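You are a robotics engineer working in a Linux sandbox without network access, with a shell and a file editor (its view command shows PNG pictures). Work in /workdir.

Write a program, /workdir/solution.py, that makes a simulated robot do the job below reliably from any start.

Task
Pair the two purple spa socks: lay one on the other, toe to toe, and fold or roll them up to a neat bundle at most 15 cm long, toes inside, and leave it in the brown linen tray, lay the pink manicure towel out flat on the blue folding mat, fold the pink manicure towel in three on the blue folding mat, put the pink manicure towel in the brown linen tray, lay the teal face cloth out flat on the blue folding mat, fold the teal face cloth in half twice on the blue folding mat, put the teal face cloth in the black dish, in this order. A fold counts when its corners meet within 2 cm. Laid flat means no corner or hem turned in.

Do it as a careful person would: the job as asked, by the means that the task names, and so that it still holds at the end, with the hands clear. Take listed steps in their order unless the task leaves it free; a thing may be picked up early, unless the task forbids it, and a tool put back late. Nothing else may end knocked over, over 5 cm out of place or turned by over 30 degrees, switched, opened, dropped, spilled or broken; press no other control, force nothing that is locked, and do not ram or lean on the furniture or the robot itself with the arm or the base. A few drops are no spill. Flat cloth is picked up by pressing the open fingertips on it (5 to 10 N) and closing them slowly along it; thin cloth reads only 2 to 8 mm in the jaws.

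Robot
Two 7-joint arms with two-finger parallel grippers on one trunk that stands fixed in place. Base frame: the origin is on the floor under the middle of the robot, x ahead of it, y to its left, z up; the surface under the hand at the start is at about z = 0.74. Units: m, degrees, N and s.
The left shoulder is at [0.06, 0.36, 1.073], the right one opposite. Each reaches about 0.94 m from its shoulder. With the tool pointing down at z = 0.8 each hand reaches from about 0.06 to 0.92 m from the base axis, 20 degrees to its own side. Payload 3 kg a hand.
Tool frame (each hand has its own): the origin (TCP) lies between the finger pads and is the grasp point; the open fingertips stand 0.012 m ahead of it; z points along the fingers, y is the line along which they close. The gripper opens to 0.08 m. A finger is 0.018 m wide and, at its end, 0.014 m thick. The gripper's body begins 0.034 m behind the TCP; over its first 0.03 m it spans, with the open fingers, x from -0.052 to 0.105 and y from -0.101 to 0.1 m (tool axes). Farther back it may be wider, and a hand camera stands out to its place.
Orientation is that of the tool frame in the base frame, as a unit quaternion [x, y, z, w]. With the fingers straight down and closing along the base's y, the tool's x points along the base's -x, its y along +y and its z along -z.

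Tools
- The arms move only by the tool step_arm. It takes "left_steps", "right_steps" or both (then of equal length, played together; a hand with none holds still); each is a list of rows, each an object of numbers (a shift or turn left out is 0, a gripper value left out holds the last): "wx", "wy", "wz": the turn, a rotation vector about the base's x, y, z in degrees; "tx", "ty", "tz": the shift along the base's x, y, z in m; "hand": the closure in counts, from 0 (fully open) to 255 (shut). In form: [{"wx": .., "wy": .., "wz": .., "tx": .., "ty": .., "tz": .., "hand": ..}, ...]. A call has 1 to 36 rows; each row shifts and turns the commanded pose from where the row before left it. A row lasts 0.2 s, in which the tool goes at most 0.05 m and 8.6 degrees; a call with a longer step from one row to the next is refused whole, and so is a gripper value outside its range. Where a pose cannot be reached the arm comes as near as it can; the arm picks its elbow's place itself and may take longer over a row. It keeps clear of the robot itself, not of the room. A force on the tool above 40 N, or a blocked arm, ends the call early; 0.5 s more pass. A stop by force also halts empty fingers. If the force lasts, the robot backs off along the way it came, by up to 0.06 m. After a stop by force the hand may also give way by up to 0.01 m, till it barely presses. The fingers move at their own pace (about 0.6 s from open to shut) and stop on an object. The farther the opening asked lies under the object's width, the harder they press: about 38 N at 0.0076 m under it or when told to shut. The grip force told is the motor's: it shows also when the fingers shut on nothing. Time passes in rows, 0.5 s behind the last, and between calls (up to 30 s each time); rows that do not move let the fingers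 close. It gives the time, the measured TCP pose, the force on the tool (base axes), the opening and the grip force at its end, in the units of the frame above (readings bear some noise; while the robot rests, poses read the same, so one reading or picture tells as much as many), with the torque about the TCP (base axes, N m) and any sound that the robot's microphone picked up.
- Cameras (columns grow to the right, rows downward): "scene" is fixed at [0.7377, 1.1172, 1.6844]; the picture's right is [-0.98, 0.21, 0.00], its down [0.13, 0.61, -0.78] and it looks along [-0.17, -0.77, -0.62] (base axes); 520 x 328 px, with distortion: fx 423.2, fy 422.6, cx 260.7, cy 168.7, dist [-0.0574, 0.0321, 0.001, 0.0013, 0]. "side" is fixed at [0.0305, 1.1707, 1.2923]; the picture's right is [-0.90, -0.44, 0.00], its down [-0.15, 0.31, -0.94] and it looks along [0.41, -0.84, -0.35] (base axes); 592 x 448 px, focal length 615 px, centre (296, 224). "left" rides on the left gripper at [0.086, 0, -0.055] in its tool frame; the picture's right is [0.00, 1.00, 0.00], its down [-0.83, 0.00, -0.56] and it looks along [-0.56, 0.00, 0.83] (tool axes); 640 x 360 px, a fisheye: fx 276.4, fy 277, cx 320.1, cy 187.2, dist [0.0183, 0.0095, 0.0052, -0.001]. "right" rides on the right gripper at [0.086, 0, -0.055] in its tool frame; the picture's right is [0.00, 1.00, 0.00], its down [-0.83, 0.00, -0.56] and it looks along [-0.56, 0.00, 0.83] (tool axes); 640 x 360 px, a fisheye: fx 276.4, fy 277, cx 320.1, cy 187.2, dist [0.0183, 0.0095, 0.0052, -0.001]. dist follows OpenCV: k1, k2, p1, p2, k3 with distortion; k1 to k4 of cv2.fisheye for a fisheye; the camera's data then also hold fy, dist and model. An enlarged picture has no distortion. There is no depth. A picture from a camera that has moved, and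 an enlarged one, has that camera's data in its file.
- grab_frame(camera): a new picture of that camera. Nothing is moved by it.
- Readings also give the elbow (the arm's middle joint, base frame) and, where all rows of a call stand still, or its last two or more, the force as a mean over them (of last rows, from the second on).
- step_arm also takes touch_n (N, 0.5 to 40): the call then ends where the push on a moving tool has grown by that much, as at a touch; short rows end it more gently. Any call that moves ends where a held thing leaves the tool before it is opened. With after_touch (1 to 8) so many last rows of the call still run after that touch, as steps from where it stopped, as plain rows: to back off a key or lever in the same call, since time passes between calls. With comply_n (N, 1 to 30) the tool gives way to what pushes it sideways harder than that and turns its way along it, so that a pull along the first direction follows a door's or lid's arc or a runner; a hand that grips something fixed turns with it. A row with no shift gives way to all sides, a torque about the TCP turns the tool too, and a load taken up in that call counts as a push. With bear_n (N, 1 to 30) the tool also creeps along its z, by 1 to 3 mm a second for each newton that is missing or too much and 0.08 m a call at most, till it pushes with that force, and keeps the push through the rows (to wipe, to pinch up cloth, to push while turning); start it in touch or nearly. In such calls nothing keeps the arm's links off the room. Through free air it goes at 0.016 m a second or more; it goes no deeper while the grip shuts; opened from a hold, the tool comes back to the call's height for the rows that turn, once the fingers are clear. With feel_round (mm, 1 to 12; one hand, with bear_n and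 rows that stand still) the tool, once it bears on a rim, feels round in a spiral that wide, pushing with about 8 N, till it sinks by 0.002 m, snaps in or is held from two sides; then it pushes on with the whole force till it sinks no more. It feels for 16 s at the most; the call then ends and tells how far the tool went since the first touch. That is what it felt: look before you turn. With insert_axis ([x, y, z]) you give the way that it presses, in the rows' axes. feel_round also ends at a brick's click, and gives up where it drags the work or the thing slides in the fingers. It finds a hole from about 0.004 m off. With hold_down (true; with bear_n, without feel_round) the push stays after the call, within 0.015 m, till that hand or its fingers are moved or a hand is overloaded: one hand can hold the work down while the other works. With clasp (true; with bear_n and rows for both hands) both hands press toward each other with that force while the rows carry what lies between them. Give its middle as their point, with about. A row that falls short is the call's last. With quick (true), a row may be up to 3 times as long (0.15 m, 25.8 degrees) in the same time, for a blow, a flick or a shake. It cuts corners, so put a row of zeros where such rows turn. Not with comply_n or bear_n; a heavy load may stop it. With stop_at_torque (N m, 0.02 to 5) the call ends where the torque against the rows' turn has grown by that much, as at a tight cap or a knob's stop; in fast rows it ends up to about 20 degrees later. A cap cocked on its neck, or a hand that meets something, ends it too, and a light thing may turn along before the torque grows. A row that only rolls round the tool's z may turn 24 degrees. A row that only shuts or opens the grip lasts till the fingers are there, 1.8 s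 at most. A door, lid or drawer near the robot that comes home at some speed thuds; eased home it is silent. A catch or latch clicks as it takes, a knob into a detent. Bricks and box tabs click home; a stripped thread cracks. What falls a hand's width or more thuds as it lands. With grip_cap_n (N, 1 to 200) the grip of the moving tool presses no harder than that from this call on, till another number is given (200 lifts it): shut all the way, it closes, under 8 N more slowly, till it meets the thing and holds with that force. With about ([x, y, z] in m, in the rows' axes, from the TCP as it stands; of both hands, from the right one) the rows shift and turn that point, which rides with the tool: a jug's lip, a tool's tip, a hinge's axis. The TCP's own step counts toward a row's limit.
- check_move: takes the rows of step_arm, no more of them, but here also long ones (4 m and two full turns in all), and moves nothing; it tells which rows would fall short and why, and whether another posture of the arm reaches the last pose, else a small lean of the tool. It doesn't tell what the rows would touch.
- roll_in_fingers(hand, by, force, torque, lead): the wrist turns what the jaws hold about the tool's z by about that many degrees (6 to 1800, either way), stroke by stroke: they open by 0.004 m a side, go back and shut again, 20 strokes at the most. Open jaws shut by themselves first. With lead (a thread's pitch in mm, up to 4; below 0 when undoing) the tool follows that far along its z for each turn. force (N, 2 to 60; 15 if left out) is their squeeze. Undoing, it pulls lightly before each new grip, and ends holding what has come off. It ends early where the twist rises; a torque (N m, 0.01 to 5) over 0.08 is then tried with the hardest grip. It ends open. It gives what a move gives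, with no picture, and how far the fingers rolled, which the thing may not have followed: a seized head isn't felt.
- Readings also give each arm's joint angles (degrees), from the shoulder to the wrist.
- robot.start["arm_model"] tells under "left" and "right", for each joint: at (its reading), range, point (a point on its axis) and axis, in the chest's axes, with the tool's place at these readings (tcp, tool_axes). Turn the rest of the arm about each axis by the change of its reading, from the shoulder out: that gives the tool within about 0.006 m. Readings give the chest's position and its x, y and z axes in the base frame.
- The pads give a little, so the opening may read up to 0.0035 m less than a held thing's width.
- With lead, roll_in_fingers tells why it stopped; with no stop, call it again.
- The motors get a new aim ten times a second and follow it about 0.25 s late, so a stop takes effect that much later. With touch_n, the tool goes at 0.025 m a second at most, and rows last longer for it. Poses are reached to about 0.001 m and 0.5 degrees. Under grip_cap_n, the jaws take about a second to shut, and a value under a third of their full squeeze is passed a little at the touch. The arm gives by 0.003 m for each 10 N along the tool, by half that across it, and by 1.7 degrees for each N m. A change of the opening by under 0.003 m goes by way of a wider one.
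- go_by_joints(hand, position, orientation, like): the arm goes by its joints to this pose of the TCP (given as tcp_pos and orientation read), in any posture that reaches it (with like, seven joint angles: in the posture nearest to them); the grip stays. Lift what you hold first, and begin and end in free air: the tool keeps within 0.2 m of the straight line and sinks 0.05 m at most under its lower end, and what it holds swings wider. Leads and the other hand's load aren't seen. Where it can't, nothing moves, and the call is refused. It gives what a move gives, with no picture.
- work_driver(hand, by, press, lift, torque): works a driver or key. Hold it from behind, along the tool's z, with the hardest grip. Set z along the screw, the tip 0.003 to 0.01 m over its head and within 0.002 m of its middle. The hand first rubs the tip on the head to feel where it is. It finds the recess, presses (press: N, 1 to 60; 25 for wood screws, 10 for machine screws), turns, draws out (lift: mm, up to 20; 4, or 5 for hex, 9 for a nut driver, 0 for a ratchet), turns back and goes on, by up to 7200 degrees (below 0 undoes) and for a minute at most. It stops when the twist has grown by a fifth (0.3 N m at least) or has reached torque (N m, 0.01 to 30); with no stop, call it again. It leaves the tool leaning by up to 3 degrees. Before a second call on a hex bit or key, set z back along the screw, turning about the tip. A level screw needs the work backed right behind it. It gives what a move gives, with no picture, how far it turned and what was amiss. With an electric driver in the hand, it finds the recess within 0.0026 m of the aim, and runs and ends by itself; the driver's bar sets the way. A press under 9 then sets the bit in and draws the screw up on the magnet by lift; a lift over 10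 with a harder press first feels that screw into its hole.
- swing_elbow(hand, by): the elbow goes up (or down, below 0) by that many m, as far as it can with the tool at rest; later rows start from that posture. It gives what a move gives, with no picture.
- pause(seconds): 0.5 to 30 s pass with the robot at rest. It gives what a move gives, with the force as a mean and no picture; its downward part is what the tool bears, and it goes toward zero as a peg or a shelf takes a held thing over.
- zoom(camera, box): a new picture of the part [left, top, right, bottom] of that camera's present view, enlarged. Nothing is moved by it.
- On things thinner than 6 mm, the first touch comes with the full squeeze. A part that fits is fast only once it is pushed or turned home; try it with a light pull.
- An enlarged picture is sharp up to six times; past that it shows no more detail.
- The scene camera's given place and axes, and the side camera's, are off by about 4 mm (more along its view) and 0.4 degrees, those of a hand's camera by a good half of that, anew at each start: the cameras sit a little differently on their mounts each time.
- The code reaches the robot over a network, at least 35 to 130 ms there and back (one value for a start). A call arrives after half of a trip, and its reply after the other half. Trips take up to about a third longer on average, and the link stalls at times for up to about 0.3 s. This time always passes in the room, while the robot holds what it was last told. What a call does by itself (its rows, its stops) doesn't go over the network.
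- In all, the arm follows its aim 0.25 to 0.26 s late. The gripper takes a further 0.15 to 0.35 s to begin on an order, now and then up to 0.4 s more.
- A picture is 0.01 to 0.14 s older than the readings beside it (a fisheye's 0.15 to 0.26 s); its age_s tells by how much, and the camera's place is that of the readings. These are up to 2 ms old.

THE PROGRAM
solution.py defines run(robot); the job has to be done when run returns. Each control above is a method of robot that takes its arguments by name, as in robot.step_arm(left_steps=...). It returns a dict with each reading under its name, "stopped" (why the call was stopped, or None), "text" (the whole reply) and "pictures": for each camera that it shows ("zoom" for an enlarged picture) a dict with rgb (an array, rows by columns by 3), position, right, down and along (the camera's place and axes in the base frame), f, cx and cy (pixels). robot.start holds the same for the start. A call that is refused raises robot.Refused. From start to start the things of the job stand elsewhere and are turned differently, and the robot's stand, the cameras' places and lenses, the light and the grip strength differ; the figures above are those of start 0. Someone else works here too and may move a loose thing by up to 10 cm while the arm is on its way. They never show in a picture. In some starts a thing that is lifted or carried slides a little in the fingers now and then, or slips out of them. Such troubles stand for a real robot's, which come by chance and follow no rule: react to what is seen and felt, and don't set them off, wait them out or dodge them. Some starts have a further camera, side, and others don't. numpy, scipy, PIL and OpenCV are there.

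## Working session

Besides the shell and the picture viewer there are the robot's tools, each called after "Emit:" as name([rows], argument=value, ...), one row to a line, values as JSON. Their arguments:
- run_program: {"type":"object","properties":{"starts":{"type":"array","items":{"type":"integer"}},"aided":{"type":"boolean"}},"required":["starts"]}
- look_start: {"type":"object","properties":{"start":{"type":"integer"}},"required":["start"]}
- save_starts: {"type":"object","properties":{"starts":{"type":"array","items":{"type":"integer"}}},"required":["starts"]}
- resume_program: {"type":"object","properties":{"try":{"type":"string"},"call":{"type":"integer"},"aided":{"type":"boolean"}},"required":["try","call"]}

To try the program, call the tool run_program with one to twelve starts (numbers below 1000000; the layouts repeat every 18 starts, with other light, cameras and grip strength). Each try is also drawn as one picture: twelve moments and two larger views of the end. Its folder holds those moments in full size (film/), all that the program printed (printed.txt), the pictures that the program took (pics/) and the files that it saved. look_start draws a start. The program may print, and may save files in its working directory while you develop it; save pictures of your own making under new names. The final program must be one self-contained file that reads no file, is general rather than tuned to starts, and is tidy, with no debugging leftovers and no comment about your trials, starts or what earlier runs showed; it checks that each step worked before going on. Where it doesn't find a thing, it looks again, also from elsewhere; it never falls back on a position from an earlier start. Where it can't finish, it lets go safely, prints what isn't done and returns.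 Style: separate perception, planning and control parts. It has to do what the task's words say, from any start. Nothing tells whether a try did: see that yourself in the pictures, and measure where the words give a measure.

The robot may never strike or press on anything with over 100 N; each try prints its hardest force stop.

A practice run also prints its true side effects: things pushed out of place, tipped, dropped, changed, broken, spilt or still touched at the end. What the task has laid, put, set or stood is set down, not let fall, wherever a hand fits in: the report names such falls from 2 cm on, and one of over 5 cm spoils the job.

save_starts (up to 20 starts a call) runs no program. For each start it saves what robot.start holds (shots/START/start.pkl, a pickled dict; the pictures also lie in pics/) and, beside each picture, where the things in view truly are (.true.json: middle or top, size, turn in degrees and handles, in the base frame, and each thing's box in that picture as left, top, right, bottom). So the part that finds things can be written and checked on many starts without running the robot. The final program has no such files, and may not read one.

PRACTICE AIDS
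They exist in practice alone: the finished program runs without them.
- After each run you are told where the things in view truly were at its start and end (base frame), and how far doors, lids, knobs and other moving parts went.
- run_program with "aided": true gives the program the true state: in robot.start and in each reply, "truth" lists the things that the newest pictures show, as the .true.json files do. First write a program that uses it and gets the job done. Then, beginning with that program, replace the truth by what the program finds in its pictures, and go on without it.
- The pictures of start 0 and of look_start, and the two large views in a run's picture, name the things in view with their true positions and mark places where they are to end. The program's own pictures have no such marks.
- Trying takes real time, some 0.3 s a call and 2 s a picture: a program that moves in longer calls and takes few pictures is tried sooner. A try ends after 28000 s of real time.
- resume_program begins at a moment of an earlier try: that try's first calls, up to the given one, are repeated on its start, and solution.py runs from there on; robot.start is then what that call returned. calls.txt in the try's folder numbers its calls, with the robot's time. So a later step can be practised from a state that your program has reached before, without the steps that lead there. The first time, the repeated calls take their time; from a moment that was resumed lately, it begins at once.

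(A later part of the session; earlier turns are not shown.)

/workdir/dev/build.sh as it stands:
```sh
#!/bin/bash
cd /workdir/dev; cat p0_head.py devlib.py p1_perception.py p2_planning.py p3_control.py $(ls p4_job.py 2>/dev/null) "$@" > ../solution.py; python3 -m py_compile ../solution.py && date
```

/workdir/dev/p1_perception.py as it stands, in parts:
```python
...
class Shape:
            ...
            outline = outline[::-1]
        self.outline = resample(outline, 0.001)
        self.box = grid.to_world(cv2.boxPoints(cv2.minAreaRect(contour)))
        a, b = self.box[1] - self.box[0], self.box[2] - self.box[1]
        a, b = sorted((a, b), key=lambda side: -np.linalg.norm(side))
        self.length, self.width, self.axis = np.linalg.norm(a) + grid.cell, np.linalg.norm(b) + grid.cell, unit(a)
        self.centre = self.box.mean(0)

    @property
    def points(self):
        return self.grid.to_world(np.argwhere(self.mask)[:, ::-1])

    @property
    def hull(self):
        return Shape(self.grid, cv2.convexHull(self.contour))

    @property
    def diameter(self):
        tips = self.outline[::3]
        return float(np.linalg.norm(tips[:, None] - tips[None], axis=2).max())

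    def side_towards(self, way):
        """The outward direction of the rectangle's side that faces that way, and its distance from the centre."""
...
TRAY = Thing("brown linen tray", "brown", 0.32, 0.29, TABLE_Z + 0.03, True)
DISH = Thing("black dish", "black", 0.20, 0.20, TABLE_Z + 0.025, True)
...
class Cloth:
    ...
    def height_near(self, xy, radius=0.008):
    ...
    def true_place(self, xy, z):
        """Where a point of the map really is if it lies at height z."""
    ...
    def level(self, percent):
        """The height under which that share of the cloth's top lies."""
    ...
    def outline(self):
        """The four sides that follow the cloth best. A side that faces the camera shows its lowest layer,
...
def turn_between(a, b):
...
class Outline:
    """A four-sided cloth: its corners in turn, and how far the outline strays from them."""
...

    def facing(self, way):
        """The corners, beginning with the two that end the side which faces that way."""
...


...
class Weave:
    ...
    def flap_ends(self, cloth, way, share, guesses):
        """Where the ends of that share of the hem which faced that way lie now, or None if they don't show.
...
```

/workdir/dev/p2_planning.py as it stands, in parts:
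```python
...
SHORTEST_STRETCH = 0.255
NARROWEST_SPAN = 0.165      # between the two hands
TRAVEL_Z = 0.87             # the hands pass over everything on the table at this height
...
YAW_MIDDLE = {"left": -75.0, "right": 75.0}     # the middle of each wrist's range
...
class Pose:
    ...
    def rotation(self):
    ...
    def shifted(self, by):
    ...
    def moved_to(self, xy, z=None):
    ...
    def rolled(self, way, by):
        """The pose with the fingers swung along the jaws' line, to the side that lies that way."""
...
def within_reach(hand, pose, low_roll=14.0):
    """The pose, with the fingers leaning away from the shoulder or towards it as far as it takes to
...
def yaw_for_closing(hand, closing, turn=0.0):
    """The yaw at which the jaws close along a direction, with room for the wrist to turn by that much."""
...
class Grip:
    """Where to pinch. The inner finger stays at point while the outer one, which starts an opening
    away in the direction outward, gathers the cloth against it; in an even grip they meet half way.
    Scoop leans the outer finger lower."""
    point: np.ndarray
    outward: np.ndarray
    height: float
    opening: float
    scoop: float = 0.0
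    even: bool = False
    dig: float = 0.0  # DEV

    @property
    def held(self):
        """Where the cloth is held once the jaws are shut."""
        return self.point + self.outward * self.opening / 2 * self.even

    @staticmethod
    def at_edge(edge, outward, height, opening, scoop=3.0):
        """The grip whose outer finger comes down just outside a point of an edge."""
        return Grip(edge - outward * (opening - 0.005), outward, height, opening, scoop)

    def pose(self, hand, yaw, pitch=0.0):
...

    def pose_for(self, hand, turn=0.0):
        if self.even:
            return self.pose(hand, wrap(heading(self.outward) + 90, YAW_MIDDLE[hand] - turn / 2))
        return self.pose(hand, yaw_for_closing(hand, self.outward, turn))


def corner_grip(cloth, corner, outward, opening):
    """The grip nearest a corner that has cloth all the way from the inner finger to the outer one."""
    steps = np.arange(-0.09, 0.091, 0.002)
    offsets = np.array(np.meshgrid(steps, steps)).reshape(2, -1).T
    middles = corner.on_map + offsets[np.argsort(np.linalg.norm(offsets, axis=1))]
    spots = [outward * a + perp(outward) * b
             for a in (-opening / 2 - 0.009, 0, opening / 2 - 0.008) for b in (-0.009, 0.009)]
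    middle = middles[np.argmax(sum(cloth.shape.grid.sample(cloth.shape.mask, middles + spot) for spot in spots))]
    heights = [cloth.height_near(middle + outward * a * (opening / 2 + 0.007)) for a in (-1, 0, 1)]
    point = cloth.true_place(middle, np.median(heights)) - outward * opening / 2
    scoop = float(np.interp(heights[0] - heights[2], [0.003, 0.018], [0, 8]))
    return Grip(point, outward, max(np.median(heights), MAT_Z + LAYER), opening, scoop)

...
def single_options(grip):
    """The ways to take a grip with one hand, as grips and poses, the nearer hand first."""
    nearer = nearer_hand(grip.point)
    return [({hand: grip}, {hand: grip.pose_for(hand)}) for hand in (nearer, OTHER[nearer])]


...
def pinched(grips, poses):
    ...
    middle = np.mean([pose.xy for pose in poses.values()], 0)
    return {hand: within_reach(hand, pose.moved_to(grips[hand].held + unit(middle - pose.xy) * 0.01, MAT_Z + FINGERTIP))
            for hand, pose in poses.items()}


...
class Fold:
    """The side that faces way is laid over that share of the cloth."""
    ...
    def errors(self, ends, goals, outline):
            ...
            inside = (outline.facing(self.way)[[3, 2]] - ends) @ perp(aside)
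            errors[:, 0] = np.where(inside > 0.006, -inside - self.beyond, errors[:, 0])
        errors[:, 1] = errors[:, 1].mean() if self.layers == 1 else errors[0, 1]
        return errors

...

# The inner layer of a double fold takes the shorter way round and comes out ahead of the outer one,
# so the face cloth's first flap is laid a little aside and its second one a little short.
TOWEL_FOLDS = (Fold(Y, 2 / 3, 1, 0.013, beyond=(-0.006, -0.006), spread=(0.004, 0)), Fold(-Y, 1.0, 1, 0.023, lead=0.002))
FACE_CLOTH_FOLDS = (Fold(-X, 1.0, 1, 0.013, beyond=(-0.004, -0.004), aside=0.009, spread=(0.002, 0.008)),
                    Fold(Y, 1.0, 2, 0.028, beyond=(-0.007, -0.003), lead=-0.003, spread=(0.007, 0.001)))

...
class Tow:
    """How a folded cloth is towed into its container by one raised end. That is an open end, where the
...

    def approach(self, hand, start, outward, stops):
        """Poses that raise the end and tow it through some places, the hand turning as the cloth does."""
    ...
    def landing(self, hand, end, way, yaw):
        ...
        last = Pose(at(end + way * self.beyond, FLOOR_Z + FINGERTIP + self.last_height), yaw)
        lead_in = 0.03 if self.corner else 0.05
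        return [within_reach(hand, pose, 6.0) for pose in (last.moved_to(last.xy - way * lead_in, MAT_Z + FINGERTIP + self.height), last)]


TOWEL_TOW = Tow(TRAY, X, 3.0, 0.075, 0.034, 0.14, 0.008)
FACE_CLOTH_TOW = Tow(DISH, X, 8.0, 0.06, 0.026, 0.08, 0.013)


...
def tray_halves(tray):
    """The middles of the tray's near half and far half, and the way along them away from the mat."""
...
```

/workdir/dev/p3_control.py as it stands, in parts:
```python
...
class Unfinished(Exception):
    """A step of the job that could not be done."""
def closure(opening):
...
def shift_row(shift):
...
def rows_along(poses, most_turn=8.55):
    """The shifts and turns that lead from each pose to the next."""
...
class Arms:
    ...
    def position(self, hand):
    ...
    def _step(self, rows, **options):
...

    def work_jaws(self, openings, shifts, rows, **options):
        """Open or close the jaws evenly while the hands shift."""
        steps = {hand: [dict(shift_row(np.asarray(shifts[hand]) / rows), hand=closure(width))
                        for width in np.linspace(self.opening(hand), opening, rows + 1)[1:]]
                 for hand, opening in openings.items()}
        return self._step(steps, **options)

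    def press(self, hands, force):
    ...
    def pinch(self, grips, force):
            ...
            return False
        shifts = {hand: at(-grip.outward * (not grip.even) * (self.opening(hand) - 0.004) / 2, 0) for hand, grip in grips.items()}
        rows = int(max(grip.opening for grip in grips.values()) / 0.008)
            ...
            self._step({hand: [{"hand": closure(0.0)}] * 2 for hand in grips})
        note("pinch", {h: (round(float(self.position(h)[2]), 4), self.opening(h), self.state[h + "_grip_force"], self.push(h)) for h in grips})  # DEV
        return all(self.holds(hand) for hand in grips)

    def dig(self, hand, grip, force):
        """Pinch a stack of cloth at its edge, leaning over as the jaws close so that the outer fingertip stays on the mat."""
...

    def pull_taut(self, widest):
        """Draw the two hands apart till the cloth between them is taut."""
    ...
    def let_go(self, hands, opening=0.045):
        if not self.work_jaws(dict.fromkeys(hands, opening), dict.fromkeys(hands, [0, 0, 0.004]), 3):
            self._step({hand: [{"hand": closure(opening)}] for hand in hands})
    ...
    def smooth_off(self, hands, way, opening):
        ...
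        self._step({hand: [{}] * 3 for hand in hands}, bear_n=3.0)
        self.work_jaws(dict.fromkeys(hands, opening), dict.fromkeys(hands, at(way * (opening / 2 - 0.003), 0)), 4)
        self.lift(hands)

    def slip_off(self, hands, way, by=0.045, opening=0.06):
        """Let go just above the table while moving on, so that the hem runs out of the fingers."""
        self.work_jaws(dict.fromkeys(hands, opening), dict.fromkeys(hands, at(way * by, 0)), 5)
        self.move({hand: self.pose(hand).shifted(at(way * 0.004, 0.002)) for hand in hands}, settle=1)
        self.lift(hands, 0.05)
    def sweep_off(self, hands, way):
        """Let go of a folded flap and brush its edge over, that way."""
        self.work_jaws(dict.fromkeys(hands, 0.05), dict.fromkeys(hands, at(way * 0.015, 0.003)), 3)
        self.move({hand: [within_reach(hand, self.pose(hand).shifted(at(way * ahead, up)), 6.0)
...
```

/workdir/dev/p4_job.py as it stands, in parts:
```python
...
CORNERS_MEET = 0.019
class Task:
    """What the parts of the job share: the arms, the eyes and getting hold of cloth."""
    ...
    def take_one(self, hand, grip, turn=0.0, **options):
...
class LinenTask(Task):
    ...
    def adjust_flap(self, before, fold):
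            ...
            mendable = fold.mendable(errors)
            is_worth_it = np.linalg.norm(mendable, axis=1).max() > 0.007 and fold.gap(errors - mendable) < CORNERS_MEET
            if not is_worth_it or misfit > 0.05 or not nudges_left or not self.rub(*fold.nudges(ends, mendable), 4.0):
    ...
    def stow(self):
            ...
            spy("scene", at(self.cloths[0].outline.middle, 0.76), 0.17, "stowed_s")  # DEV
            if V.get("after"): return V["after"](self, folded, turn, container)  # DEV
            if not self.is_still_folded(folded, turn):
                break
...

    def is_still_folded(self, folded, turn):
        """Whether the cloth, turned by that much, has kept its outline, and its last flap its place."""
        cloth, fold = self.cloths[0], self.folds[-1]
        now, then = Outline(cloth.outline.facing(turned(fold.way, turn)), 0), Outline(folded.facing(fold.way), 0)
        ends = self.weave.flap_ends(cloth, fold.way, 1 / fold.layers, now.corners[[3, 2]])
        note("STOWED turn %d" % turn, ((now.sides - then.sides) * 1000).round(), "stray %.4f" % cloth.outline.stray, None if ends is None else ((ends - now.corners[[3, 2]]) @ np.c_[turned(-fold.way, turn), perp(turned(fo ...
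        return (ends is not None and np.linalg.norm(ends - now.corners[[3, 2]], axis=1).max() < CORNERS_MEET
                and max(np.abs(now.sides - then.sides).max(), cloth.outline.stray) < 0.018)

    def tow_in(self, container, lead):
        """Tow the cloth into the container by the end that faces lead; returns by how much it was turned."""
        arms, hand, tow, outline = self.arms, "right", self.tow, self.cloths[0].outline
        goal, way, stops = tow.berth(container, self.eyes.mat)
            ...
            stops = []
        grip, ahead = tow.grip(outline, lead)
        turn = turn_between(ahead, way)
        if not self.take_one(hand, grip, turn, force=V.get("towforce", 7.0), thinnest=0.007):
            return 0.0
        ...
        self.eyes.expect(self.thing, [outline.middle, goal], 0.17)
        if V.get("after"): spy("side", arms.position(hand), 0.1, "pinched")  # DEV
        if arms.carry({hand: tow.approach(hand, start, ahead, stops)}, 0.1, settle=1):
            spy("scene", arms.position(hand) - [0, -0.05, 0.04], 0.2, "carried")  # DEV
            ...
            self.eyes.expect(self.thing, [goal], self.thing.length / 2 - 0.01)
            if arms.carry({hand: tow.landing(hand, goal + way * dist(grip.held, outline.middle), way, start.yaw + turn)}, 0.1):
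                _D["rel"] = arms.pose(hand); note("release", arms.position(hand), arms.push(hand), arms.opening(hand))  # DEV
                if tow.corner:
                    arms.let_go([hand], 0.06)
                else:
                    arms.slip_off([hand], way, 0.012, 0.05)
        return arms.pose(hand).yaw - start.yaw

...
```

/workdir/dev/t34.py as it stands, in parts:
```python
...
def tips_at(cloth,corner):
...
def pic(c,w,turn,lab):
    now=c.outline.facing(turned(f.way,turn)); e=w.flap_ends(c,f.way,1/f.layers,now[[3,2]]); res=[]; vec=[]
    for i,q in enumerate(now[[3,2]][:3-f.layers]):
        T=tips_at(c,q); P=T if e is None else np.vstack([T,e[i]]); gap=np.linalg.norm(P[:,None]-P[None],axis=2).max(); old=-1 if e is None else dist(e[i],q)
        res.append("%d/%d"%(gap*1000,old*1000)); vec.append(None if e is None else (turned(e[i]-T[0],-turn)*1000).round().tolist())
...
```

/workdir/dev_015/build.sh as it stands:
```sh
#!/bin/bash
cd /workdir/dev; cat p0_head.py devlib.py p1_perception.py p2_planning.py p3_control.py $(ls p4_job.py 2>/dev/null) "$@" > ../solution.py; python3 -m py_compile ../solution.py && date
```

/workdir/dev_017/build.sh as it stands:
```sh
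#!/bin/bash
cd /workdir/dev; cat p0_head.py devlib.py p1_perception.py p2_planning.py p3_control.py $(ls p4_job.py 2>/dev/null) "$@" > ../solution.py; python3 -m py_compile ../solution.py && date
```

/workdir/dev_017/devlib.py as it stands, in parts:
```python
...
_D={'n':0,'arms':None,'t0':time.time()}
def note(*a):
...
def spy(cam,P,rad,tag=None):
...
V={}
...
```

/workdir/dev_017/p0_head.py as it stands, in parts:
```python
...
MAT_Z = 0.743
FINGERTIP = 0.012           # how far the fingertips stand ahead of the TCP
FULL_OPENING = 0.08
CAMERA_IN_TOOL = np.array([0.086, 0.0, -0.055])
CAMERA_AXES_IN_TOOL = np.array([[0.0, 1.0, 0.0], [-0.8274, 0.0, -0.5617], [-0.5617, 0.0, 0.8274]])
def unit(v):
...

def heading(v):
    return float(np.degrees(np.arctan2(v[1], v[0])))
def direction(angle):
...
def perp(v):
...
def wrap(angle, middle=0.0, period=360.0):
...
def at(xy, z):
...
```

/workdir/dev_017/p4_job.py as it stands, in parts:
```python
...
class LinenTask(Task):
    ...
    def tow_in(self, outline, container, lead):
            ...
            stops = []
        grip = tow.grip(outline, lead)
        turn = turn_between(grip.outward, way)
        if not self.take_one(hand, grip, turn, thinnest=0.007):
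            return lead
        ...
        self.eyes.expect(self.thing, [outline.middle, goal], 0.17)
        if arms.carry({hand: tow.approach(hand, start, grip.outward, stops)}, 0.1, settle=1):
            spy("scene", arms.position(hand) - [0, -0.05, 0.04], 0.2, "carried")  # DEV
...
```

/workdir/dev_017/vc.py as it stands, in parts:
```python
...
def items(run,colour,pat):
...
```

```bash
cd /workdir; rm -rf dev_018; cp -r dev dev_018; cd dev; python3 - <<'EOF'
import re
def sub(f,a,b,n=1):
    s=open(f).read(); assert s.count(a)>=1,(f,a); assert n==0 or s.count(a)==n,(f,a,s.count(a)); open(f,'w').write(s.replace(a,b))
P='p2_planning.py'; C='p3_control.py'; J='p4_job.py'; E='p1_perception.py'
sub(P,'NARROWEST_SPAN = 0.165 ','NARROWEST_SPAN = 0.178 ')
sub(P,'''    away in the direction outward, gathers the cloth against it; in an even grip they meet half way.
    Scoop leans the outer finger lower."""''','''    away in the direction outward, gathers the cloth against it. Scoop leans the outer finger lower;
    to get under a stack of layers it has to stay lower by the stack's height all the way."""''')
sub(P,'''    even: bool = False
    dig: float = 0.0  # DEV

    @property
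    def held(self):
        """Where the cloth is held once the jaws are shut."""
        return self.point + self.outward * self.opening / 2 * self.even

    @staticmethod
    def at_edge(edge, outward, height, opening, scoop=3.0):
        """The grip whose outer finger comes down just outside a point of an edge."""
        return Grip(edge - outward * (opening - 0.005), outward, height, opening, scoop)
''','''    stack: float = 0.0

    @staticmethod
    def at_edge(edge, outward, height, opening, scoop=3.0, stack=0.0):
        """The grip whose outer finger comes down just outside a point of an edge."""
        return Grip(edge - outward * (opening - 0.005), outward, height, opening, scoop, stack)
''')
sub(P,'''        if self.even:
            return self.pose(hand, wrap(heading(self.outward) + 90, YAW_MIDDLE[hand] - turn / 2))
        return self.pose(hand, yaw_for_closing(hand, self.outward, turn))
''','''        return self.pose(hand, yaw_for_closing(hand, self.outward, turn))

    def closing(self, start, opening):
        """The poses and openings through which a hand shuts. On a stack it leans over about its inner fingertip."""
        if not self.stack:
            shares = np.linspace(0, 1, int(self.opening / 0.008) + 1)[1:]
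            return [(start.shifted(at(-self.outward * share * (opening - 0.004) / 2, 0)), opening * (1 - share)) for share in shares]
        inner = -np.sign(start.rotation.apply([0, 1, 0]) @ at(self.outward, 0))
        pivot, stages = start.position + start.rotation.apply([0, inner * opening / 2, FINGERTIP]), []
        for width in np.linspace(opening, 0.012, 11)[1:]:
            lean = min(20.0, np.degrees(np.arcsin(self.stack / (width + FINGER_THICKNESS))))
            pose = start.rolled(-self.outward, max(0.0, lean - abs(start.roll)))
            stages.append((replace(pose, position=pivot - pose.rotation.apply([0, inner * width / 2, FINGERTIP])), width))
        return stages + [(stages[-1][0], 0.0)]
''')
sub('p0_head.py','FULL_OPENING = 0.08\n','FINGER_THICKNESS = 0.014\nFULL_OPENING = 0.08\n')
sub(P,'grips[hand].held','grips[hand].point')
sub(P,'np.where(inside > 0.006, ','np.where(inside > 0.006 * self.layers, ')
sub(P,'''# The inner layer of a double fold takes the shorter way round and comes out ahead of the outer one,
# so the face cloth's first flap is laid a little aside and its second one a little short.
''','''# The inner layer of a double fold takes the shorter way round and comes out ahead of the outer one,
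# so the face cloth's first flap is laid a little aside.
''')
sub(P,'Fold(Y, 1.0, 2, 0.028, beyond=(-0.007, -0.003), lead=-0.003, spread=(0.007, 0.001)))','Fold(Y, 1.0, 2, 0.028, beyond=(-0.002, 0.0), aside=0.003, lead=0.002, spread=(0.007, 0.001)))')
s=open(P).read(); a=s.index('    scoop: float\n    height: float       # of the fingertips'); b=s.index('    def approach(self, hand, start, outward, stops)')
s=s[:a]+'''    bite: float         # the jaws' opening as they come down on it
    scoop: float
    stack: float
    force: float        # with which they press on it
    height: float       # of the fingertips over the mat on the way
    last_height: float  # and over the container's floor when they let go
    length: float       # how far behind the hand the cloth bears on the table
    beyond: float       # how much further the hand goes, as the cloth falls back

    def grip(self, outline, lead):
        """The grip on the end that faces lead."""
        a, b, c, d = outline.facing(lead)
        return Grip.at_edge((a + b) / 2, unit(a + b - c - d), MAT_Z + 0.022, self.bite, self.scoop, self.stack)

    def berth(self, shape, mat):
        """Where the cloth is to lie in the container, the way it comes in, and the places it passes on its way there."""
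        if self.container is TRAY:
            _, goal, way = tray_halves(shape)
            return goal, way, [goal - way * 0.16 + X * 0.02]
        way = shape.side_towards(direction(-65))[0]
        gate = shape.centre - way * 0.115
        past_tray = np.maximum(gate + [-0.015, 0.10], mat.centre + [0.19, -0.11])
        return shape.centre, way, [past_tray, gate]

'''+s[b:]
open(P,'w').write(s)
sub(P,'''        lead_in = 0.03 if self.corner else 0.05
        return [within_reach(hand, pose, 6.0) for pose in (last.moved_to(last.xy - way * lead_in, MAT_Z + FINGERTIP + self.height), last)]
''','''        above = last.moved_to(last.xy - way * 0.05, MAT_Z + FINGERTIP + self.height)
        return [within_reach(hand, pose, 6.0) for pose in (above, last)]
''')
sub(P,'''TOWEL_TOW = Tow(TRAY, X, 3.0, 0.075, 0.034, 0.14, 0.008)
FACE_CLOTH_TOW = Tow(DISH, X, 8.0, 0.06, 0.026, 0.08, 0.013)
''','''TOWEL_TOW = Tow(TRAY, X, bite=0.06, scoop=3.0, stack=0.0, force=7.0, height=0.075, last_height=0.034, length=0.14, beyond=0.008)
FACE_CLOTH_TOW = Tow(DISH, X, bite=0.056, scoop=8.0, stack=0.014, force=9.0, height=0.06, last_height=0.028, length=0.08, beyond=0.013)
''')
s=open(C).read(); a=s.index('        shifts = {hand: at(-grip.outward * (not grip.even)'); b=s.index('        note("pinch", {h: (round')
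s=s[:a]+'''        steps = {}
        for hand, grip in grips.items():
            poses, widths = zip(*grip.closing(self.pose(hand), self.opening(hand)))
            steps[hand] = [dict(row, hand=closure(width)) for row, width in zip(rows_along((self.pose(hand),) + poses), widths)]
        if not self._step(steps, bear_n=force) or any(self.state[hand + "_grip_force"] < 15 for hand in grips):
            self._step({hand: [{"hand": closure(0.0)}] * 2 for hand in grips})
'''+s[b:]
a=s.index('    def dig(self'); b=s.index('    def pull_taut')
s=s[:a]+s[b:]
open(C,'w').write(s)
sub(C,'''    def slip_off(self, hands, way, by=0.045, opening=0.06):
        """Let go just above the table while moving on, so that the hem runs out of the fingers."""
        self.work_jaws(dict.fromkeys(hands, opening), dict.fromkeys(hands, at(way * by, 0)), 5)
''','''    def slip_off(self, hands, way, by=0.045, opening=0.06, rise=0.0):
        """Let go just above the table while moving on, so that the hem runs out of the fingers."""
        self.work_jaws(dict.fromkeys(hands, opening), dict.fromkeys(hands, at(way * by, rise)), 5)
''')
sub(C,'''    def work_jaws(self, openings, shifts, rows, **options):
        """Open or close the jaws evenly while the hands shift."""
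        steps = {hand: [dict(shift_row(np.asarray(shifts[hand]) / rows), hand=closure(width))
                        for width in np.linspace(self.opening(hand), opening, rows + 1)[1:]]
                 for hand, opening in openings.items()}
        return self._step(steps, **options)
''','''    def open_jaws(self, hands, opening, shift, rows):
        """Open the jaws evenly while the hands shift."""
        return self._step({hand: [dict(shift_row(np.asarray(shift) / rows), hand=closure(width))
                                  for width in np.linspace(self.opening(hand), opening, rows + 1)[1:]] for hand in hands})
''')
sub(C,'self.work_jaws(dict.fromkeys(hands, opening), dict.fromkeys(hands, [0, 0, 0.004]), 3)','self.open_jaws(hands, opening, [0, 0, 0.004], 3)')
sub(C,'self.work_jaws(dict.fromkeys(hands, opening), dict.fromkeys(hands, at(way * (opening / 2 - 0.003), 0)), 4)','self.open_jaws(hands, opening, at(way * (opening / 2 - 0.003), 0), 4)')
sub(C,'self.work_jaws(dict.fromkeys(hands, opening), dict.fromkeys(hands, at(way * by, rise)), 5)','self.open_jaws(hands, opening, at(way * by, rise), 5)')
sub(C,'self.work_jaws(dict.fromkeys(hands, 0.05), dict.fromkeys(hands, at(way * 0.015, 0.003)), 3)','self.open_jaws(hands, 0.05, at(way * 0.015, 0.003), 3)')
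sub(J,'''            if V.get("after"): return V["after"](self, folded, turn, container)  # DEV
''','')
sub(J,'''        if V.get("after"): spy("side", arms.position(hand), 0.1, "pinched")  # DEV
''','')
sub(J,'''        grip, ahead = tow.grip(outline, lead)
        turn = turn_between(ahead, way)
        if not self.take_one(hand, grip, turn, force=V.get("towforce", 7.0), thinnest=0.007):''','''        grip = tow.grip(outline, lead)
        turn = turn_between(grip.outward, way)
        if not self.take_one(hand, grip, turn, force=tow.force, thinnest=0.007):''')
sub(J,'tow.approach(hand, start, ahead, stops)','tow.approach(hand, start, grip.outward, stops)')
sub(J,'grip.held','grip.point')
sub(J,'''                if tow.corner:
                    arms.let_go([hand], 0.06)
                else:
                    arms.slip_off([hand], way, 0.012, 0.05)
''','''                arms.slip_off([hand], way, 0.023, FULL_OPENING, 0.004)
''')
sub(J,'_D["rel"] = arms.pose(hand); ','')
sub(J,'np.linalg.norm(mendable, axis=1).max() > 0.007 and','np.linalg.norm(mendable, axis=1).max() > 0.007 * fold.layers and')
sub(E,'''    @property
    def surface(self):''','''    def tips_at(self, corner, outward):
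        """The points at which the layers jut out furthest around a corner that faces outward."""
        near = self.shape.outline[np.argsort(np.linalg.norm(self.shape.outline - corner, axis=1))[:90]]
        tips = []
        for way in (turned(outward, angle) for angle in (-25, 0, 25)):
            tip = near[np.argmax(near @ way)]
            tips.append(self.true_place(tip, np.clip(self.height_near(tip - way * 0.007, 0.004), self.z, self.level(80))))
        return tips

    @property
    def surface(self):''')
s=open(J).read(); a=s.index('    def is_still_folded'); b=s.index('    def tow_in')
s=s[:a]+'''    def is_still_folded(self, folded, turn):
        """Whether the cloth, turned by that much, has kept its outline, and its layers meet at the last flap's corners."""
        cloth, fold = self.cloths[0], self.folds[-1]
        now, then = Outline(cloth.outline.facing(turned(fold.way, turn)), 0), Outline(folded.facing(fold.way), 0)
        ends = self.weave.flap_ends(cloth, fold.way, 1 / fold.layers, now.corners[[3, 2]])
        note("STOWED turn %d" % turn, ((now.sides - then.sides) * 1000).round(), "stray %.4f" % cloth.outline.stray, None if ends is None else ((ends - now.corners[[3, 2]]) @ np.c_[turned(-fold.way, turn), perp(turned(fold.way, turn))] * 1000).round().tolist(), "top %.4f %.4f" % (cloth.level(50), cloth.level(97)), None if ends is None else [round(1000 * scatter([end] + cloth.tips_at(now.corners[k], now.outward_at(k)))) for end, k in zip(ends, (3, 2))])  # DEV
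        if ends is None or max(np.abs(now.sides - then.sides).max(), cloth.outline.stray) > 0.018:
            return False
        return all(scatter([end] + cloth.tips_at(now.corners[k], now.outward_at(k))) < CORNERS_MEET
                   for end, k in zip(ends, (3, 2) if fold.layers == 1 else (3,)))

'''+s[b:]
open(J,'w').write(s)
sub(E,'''    def facing(self, way):''','''    def outward_at(self, k):
        """The way that a corner points."""
        return unit(sum(unit(self.corners[k] - self.corners[(k + step) % 4]) for step in (-1, 1)))

    def facing(self, way):''')
sub(E,'''        tips = self.outline[::3]
        return float(np.linalg.norm(tips[:, None] - tips[None], axis=2).max())
''','''        return scatter(self.outline[::3])
''')
sub('p0_head.py','''def heading(v):''','''def scatter(points):
    """The greatest distance between two of these points."""
    points = np.asarray(points)
    return float(np.linalg.norm(points[:, None] - points[None], axis=2).max())


def heading(v):''')
EOF
grep -n "work_jaws\|\.even\|\.held\|\.dig\|\.corner\b" p*.py; echo > r0.py; ./build.sh r0.py
python3 - <<'EOF'
s=open('/workdir/dev/t34.py').read()
s=s.replace("for i,q in enumerate(now[[3,2]][:3-f.layers]):\n        T=tips_at(c,q)","for i,q in enumerate(now[[3,2]][:3-f.layers]):\n        T=np.array(c.tips_at(q,Outline(now,0).outward_at(3-i)))")
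open('/workdir/dev/t34.py','w').write(s)
EOF
python3 t34.py '018_*' teal C 280 | cut -c1-110; python3 t34.py '015_*,017_*' pink . 200
```

```text
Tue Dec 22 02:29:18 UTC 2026
54 C0 before (['18/13'], [[12.0, 12.0]]) after (['31/31'], [[21.0, 23.0]]) stray 8.2 13.0 [ 12. -15.  18.  -1.
55 C0 before (['1/5'], [[0.0, 1.0]]) after (['8/7'], [[6.0, 4.0]]) stray 3.8 4.2 [ 0. -3.  2. -4.]
56 C0 before (['17/15'], [[7.0, 11.0]]) after (['31/17'], [[16.0, 21.0]]) stray 6.5 15.3 [ 7.  1.  6. -5.]
58 C1 before (['12/13'], [[8.0, 9.0]]) after (['24/18'], [[14.0, 19.0]]) stray 5.0 11.0 [ 4. -2.  1.  0.]
59 C1 before (['3/2'], [[4.0, -0.0]]) after (['12/9'], [[9.0, 9.0]]) stray 4.8 5.1 [-0.  3.  4.  3.]
61 C0 before (['9/14'], [[2.0, 9.0]]) after (['16/15'], [[-3.0, 16.0]]) stray 5.8 12.8 [-10.  -5.  37. -17.]
63 C1 before (['11/10'], [[8.0, 5.0]]) after (['24/19'], [[12.0, 20.0]]) stray 5.3 10.0 [ 3. -7.  8. -1.]
64 C1 before (['14/11'], [[9.0, 9.0]]) after (['14/15'], [[5.0, 13.0]]) stray 5.4 3.8 [ 5. -5.  1.  5.]
67 C0 before (['2/5'], [[-1.0, 1.0]]) after (['11/12'], [[1.0, 12.0]]) stray 4.3 6.4 [  1. -17.  14.  -1.]
68 C0 before (['12/13'], [[9.0, 9.0]]) after (['6/5'], [[1.0, -3.0]]) stray 4.9 23.7 [-14.  22.  56. -35.]
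68 C1 before (['8/6'], [[5.0, 5.0]]) after (['24/-1000'], [None]) stray 3.5 20.0 [ -7.  43.  46. -38.]
69 C1 before (['8/10'], [[6.0, 6.0]]) after (['17/12'], [[10.0, 14.0]]) stray 4.4 5.6 [ 0. -0.  4. -9.]
70 C1 before (['11/9'], [[7.0, 7.0]]) after (['16/14'], [[7.0, 15.0]]) stray 5.1 4.2 [  6. -10.  -0.   5.]
10  before (['6/0', '17/5'], [[-6.0, 3.0], [-6.0, 16.0]]) after (['4/1', '3/3'], [[-3.0, -0.0], [-2.0, 3.0]]) stray 3.5 3.4 [ 6.  1. -1. -3.]
16  before (['3/7', '15/12'], [[-1.0, -3.0], [0.0, 1.0]]) after (['8/13', '11/9'], [[1.0, -8.0], [6.0, 1.0]]) stray 4.6 5.5 [  4. -10.  -4.  -1.]
2  before (['3/2', '6/6'], [[-3.0, -2.0], [1.0, 6.0]]) after (['4/5', '4/2'], [[-4.0, -2.0], [2.0, 4.0]]) stray 3.9 3.5 [ 5. -1.  3. -0.]
7  before (['8/3', '3/2'], [[-4.0, -6.0], [0.0, 0.0]]) after (['13/4', '2/6'], [[-8.0, -6.0], [1.0, 0.0]]) stray 4.8 5.6 [-3.  0.  1. -4.]
30  before (['4/0', '1/2'], [[-2.0, 3.0], [0.0, 2.0]]) after (['19/20', '2/4'], [[-11.0, -17.0], [-1.0, 1.0]]) stray 4.7 3.9 [-11.  -5.   8.  13.]
32  before (['3/6', '2/3'], [[-1.0, -4.0], [-1.0, 2.0]]) after (['4/9', '3/3'], [[-1.0, -4.0], [-1.0, 3.0]]) stray 4.6 3.4 [7. 4. 4. 1.]
34  before (['1/3', '8/2'], [[-1.0, 0.0], [-0.0, 8.0]]) after (['3/5', '7/3'], [[-2.0, -1.0], [-1.0, 7.0]]) stray 4.1 3.0 [ 5.  2.  0. -1.]
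36  before (['5/4', '3/2'], [[-2.0, 2.0], [-2.0, 3.0]]) after (['2/-1000', '23/-1000'], [None, None]) stray 3.0 9.6 [-5. -7.  5. -0.]
38  before (['2/2', '4/1'], [[-3.0, 1.0], [1.0, 3.0]]) after (['8/10', '4/3'], [[-3.0, -8.0], [1.0, 5.0]]) stray 6.4 8.0 [ 1. -8. 10. -0.]
40  before (['5/5', '2/3'], [[1.0, 3.0], [1.0, 2.0]]) after (['7/12', '20/12'], [[4.0, -5.0], [-0.0, 2.0]]) stray 4.3 9.2 [-6.  3.  5. -1.]
```

```bash
cd /workdir/dev; sed -i 's/now.outward_at(k))) < CORNERS_MEET$/now.outward_at(k))) < CORNERS_MEET + 0.002/' p4_job.py; grep -n "CORNERS_MEET" p4_job.py; cat mock.py; echo ------; cat mock2.py; cat r14.py
```

```text
4:CORNERS_MEET = 0.019
388:            is_worth_it = np.linalg.norm(mendable, axis=1).max() > 0.007 * fold.layers and fold.gap(errors - mendable) < CORNERS_MEET
393:        return fold.gap(errors) < CORNERS_MEET and misfit < 0.022
419:        return all(scatter([end] + cloth.tips_at(now.corners[k], now.outward_at(k))) < CORNERS_MEET + 0.002
"""Dry run of solution.py with a kinematic stand-in; looks replay stored pictures."""
import sys,os,pickle,glob,numpy as np,shutil
from scipy.spatial.transform import Rotation as R
class Fake:
    class Refused(Exception): pass
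    def __init__(s,n):
        s.start=pickle.load(open('/workdir/shots/%d/start.pkl'%(n%18),'rb')); s.s={k:v for k,v in s.start.items() if k!='pictures'}; s.calls=0
    def step_arm(s,**k):
        s.calls+=1
        for h in ('left','right'):
            rows=k.get(h+'_steps') or []; assert len(rows)<=36
            for r in rows:
                t=np.array([r.get(a,0) for a in ('tx','ty','tz')]); w=np.array([r.get(a,0) for a in ('wx','wy','wz')])
                assert np.linalg.norm(t)<=0.0501 and np.linalg.norm(w)<=8.6,(t,w)
                s.s[h+'_tcp_pos']=list(s.s[h+'_tcp_pos']+t); s.s[h+'_orientation']=list((R.from_rotvec(w,degrees=True)*R.from_quat(s.s[h+'_orientation'])).as_quat())
                if 'hand' in r: s.s[h+'_opening']=max(0.009,0.08*(1-r['hand']/255))
            if rows: s.s[h+'_wrist_force']=[0,0,k.get('bear_n',0)]; s.s[h+'_grip_force']=30; n=len(rows)
        s.s['clock']+=n*0.2+0.5
        return dict(s.s,stopped=None,text='',pictures={})
    def check_move(s,**k):
        assert all(len(v)<=36 for v in k.values()),[len(v) for v in k.values()]
        return {'text':'every row is in reach'}
    def swing_elbow(s,**k): return dict(s.s)
    def go_by_joints(s,**k): return dict(s.s)
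    def grab_frame(s,camera): return {'pictures':{camera:s.start['pictures'][camera]}}
    def zoom(s,camera,box): return {'pictures':{'zoom':s.start['pictures'][camera]}}
n=int(sys.argv[1]); d='/tmp/mock_start%d'%n; shutil.rmtree(d,ignore_errors=True); os.makedirs(d); os.chdir(d)
sys.path.insert(0,'/workdir'); import solution as S
Q={}
for a in sys.argv[2:]:
    for f in sorted(glob.glob('/workdir/runs/%s/d*.pkl'%a)):
        c=f.rsplit('_',1)[1][:-4]
        if c in S.COLOURS: Q.setdefault(c,[]).append(f)
SV=pickle.load(open('/workdir/runs/009_start%d/d001_survey.pkl'%(n%18 if n%18<12 else 0),'rb'))
def locate(self,thing):
    self.mat=S.find_thing(SV[0],S.MAT,None)[0]
    return [x for p in (SV[1],SV[3],SV[2]) for x in S.find_thing(p,thing,self.mat)][0]
def watch(self,thing,stereo=True):
    self._look_at(self.mat.centre,np.array([0.2,0.2]),0.745); colour=thing.colour
    f=Q[colour].pop(0) if len(Q[colour])>1 else Q[colour][0]; S.note('  <',f[-24:])
    p,m,h,z=pickle.load(open(f,'rb')); S._D['T']=[np.zeros((4,3))]; return S.see_cloths(p,S.Grid(m,np.array(h),0.001),z,colour)
S.Eyes.locate=locate; S.Eyes.watch=watch; S.Eyes.shift_of=lambda *a:np.zeros(2); S.Arms.elbow_lean=lambda *a:0
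if os.environ.get("NOADJ"): S.LinenTask.adjust_flap=lambda *a:True
r=Fake(n); S.run(r); print(open('log.txt').read()); print('calls',r.calls)
------
"""Planar renderer: exercises Eyes for real on an orthophoto of a start."""
import sys,os,pickle,glob,numpy as np,shutil,cv2
from scipy.spatial.transform import Rotation as R
src=open('/workdir/dev/mock.py').read().split("n=int(sys.argv[1])")[0]; exec(src)
n=int(sys.argv[1]); d='/tmp/mock_start%d'%n; shutil.rmtree(d,ignore_errors=True); os.makedirs(d); os.chdir(d)
sys.path.insert(0,'/workdir'); import solution as S
SV=pickle.load(open('/workdir/runs/009_start%d/d001_survey.pkl'%n,'rb'))
G=S.Grid((0.63,0),np.array([0.5,0.9]),0.0015); O=np.full(G.shape+(3,),150,np.uint8); best=np.full(G.shape,9.)
for p in SV:
    rgb,seen=S.rectify(p,G,0.75); dd=np.linalg.norm(G.points(0.75)-p['position'],axis=2); m=seen&(dd<best); O[m]=rgb[m]; best[m]=dd[m]
class F2(Fake):
    def cam(s,h):
        r=R.from_quat(s.s[h+'_orientation']); a=r.apply(S.CAMERA_AXES_IN_TOOL)
        return dict(s.start['pictures'][h],position=np.array(s.s[h+'_tcp_pos'])+r.apply(S.CAMERA_IN_TOOL),right=a[0],down=a[1],along=a[2])
    def rays(s,c,u,v):
        x,y=(u-c['cx'])/c['f'],(v-c['cy'])/c.get('fy',c['f'])
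        if c.get('model')=='fisheye':
            t=np.hypot(x,y)+1e-9; th=t/(1+0.02*t*t); x,y,z=x/t*np.sin(th),y/t*np.sin(th),np.cos(th)
        else: z=1+0*x
        return x[...,None]*c['right']+y[...,None]*c['down']+z[...,None]*c['along']
    def render(s,c,H,W):
        v,u=np.indices((H,W)).astype(float); r=s.rays(c,u,v); k=(0.745-c['position'][2])/np.minimum(r[...,2],-1e-3)
        q=G.to_cell(c['position'][:2]+r[...,:2]*k[...,None]).astype(np.float32)
        return dict(c,rgb=cv2.remap(O,q[...,0],q[...,1],cv2.INTER_LINEAR,borderValue=(150,150,150)))
    def grab_frame(s,camera):
        return {'pictures':{camera:s.render(s.cam(camera),360,640) if camera in S.HANDS else s.start['pictures'][camera]}}
    def zoom(s,camera,box):
        assert box[2]>box[0] and box[3]>box[1],box
        if camera not in S.HANDS: return Fake.zoom(s,camera,box)
        c=s.cam(camera); u,v=np.meshgrid(np.linspace(box[0],box[2],5),np.linspace(box[1],box[3],5)); r=s.rays(c,u,v); x,y=r@c['right']/(r@c['along']),r@c['down']/(r@c['along'])
        f=640/max(np.ptp(x),np.ptp(y)); z=dict(position=c['position'],along=c['along'],right=c['right'],down=c['down'],f=f,cx=320-f*(x.max()+x.min())/2,cy=320-f*(y.max()+y.min())/2)
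        return {'pictures':{'zoom':s.render(z,640,640)}}
_st=Fake.step_arm
def st(s,**k):
    if s.s['clock']>float(sys.argv[2]): raise RuntimeError('mock end')
    return _st(s,**k)
F2.step_arm=st; S.Arms.elbow_lean=lambda *a:0; S._D['T']=[np.zeros((4,3))]
r=F2(n)
try:
    if len(sys.argv)>3:
        arms=S.Arms(r); eyes=S.Eyes(r,arms); eyes.find_mat()
        for t in (S.TRAY,S.DISH):
            sh=eyes.locate(t); print(t.name,sh.centre,sh.length,sh.width); print(S.Task(arms,eyes,S.SOCKS).container_shift('right',t,sh))
    else: S.run(r)
except RuntimeError: pass
print(open('log.txt').read()); print('calls',r.calls)
_w=Task.watch
def _watch(self):
    if self.arms.state['clock']>V.get('cap',900) or time.time()-_D['t0']>V.get('wall',7000): raise Unfinished('time cap')
    return _w(self)
Task.watch=_watch
_run=run
def face_trial(robot,k):
    arms=Arms(robot); eyes=Eyes(robot,arms); eyes.find_mat()
    V.update(cap=1300)
    for cycle in range(5):
        t=LinenTask(arms,eyes,FACE_CLOTH,FACE_CLOTH_FOLDS,FACE_CLOTH_TOW)
        j=k+cycle
        V.update(towbite=(0.06,0.05)[j%2],sweep=(j//2)%2,bite1=(0.045,0.055)[(k//2+cycle)%2])
        note('CYCLE',cycle,dict(V)); t.perform(); note('RESULT done',_D['T'])
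        if arms.state['clock']>950: break
        t.watch(); t.unfurl(middle_grip(t.cloths[0],direction(60*k)),place_on_mat(eyes.mat,FACE_CLOTH),2.5)
    arms.withdraw()
def run(robot):
    s=startno()
    try:
        if s%2: face_trial(robot,(s//2)%6)
        else: V.update(cap=1500,bite1=(0.045,0.055)[(s//2)%2]); note('FULL',dict(V)); _run(robot)
    except Exception: note(traceback.format_exc())
    note('END')
```

```bash
cd /workdir/dev; cat > r16.py <<'EOF'
_w=Task.watch
def _watch(self):
    if self.arms.state['clock']>1900 or time.time()-_D['t0']>6300: raise Unfinished('time cap')
    return _w(self)
Task.watch=_watch
_run=run
def run(robot):
    try: _run(robot)
    except Exception: note(traceback.format_exc())
    note('END')
EOF
./build.sh r16.py; ls ../runs | grep -E '^017'; NOADJ=1 timeout 500 python3 mock.py 2 017_start38 2>&1 | grep -v "weave\|flat?\|  <\|pinch" | tail -40 | cut -c1-220
```

```text
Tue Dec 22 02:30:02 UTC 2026
017_start30
017_start31
017_start32
017_start33
017_start34
017_start35
017_start36
017_start37
017_start38
017_start39
017_start40
017_start41
[29|1s] socks [(0.0394, 0.749)] 1
[29|1s] loose 0.010006
[50|1s] socks [(0.0301, 0.7515)] 1
[50|1s] loose None
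[68|2s] half 0.21610973943548076 0.09938699442195972
[85|2s] bundle 1 0.11802377403984417 0.10657578561377698 0.1319770274763581 0.7793881237208844 0.7855773918941618
[85|2s] clearance -0.677602283312678
[97|2s] pic 1 carried
[98|2s] down 0 [0.507 0.   ]
[105|2s] bundle 1 0.11762975834216062 0.08509518416651451 0.12257457851049477 0.7943027467876673 0.8003847426369787
[105|2s] clearance -0.28169342938248604
[117|2s] pic 2 carried
[119|2s] down 0 [ 0.3865 -0.3348]
[126|2s] bundle 1 0.11381858551466383 0.09464261838379841 0.12285450547690259 0.7896887746751309 0.7942169490784406
[126|3s] clearance 0.05021016328963504
[241|4s] laying 0.364 -98 [-1. -0.]
[255|5s] no option [array([0.3389, 0.0438]), array([0.5099, 0.0569])]
[269|5s] laying 0.365 -90 [-1. -0.]
[288|5s] rub {'left': (array([0.567 , 0.2202, 0.7645]), 3.0, array([0.0349, 0.0028])), 'right': (array([ 0.6126, -0.0667,  0.7645]), 3.0, array([0.0349, 0.0028]))} 0.0
[290|5s] rubbed {'left': (array([0.6019, 0.223 , 0.7645]), [0, 0, 3.0]), 'right': (array([ 0.6474, -0.0639,  0.7645]), [0, 0, 3.0])}
[307|6s] laying 0.365 -90 [-1. -0.]
[320|6s] off place [ 0.0112 -0.0038] 0.01884449363608065
[386|8s] clearance -0.3476904590065779
[398|8s] pic 3 carried
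[401|8s] release [ 0.5228 -0.4755  0.79  ] 0 0.009
[409|8s] pic 4 stowed_s
[409|8s] STOWED turn -91 [ -5. -10.   5.  -1.] stray 0.0085 [[-11.0, 4.0], [1.0, -1.0]] top 0.7711 0.8168 [19, 6]
[409|8s] clearance 0.02375457709122064
[470|9s] laying 0.243 -109 [-1. -0.]
[489|10s] rub {'left': (array([0.549 , 0.0971, 0.7645]), 3.0, array([ 0.035 , -0.0003])), 'right': (array([ 0.5584, -0.1036,  0.7645]), 3.0, array([ 0.035 , -0.0003]))} 0.0
[491|10s] rubbed {'left': (array([0.584 , 0.0967, 0.7645]), [0, 0, 3.0]), 'right': (array([ 0.5934, -0.104 ,  0.7645]), [0, 0, 3.0])}
[498|10s] off place [-0.0064  0.0064] 0.012296605099182623
[532|11s] clearance -0.25513193553350044
[545|11s] pic 5 carried
[548|11s] release [ 0.8145 -0.3807  0.784 ] 0 0.009
[556|11s] pic 6 stowed_s
[556|11s] STOWED turn -90 [ 19.  -7.  -5. -11.] stray 0.0033 None top 0.7661 0.7771 None
[1517|17s] END

calls 706
```

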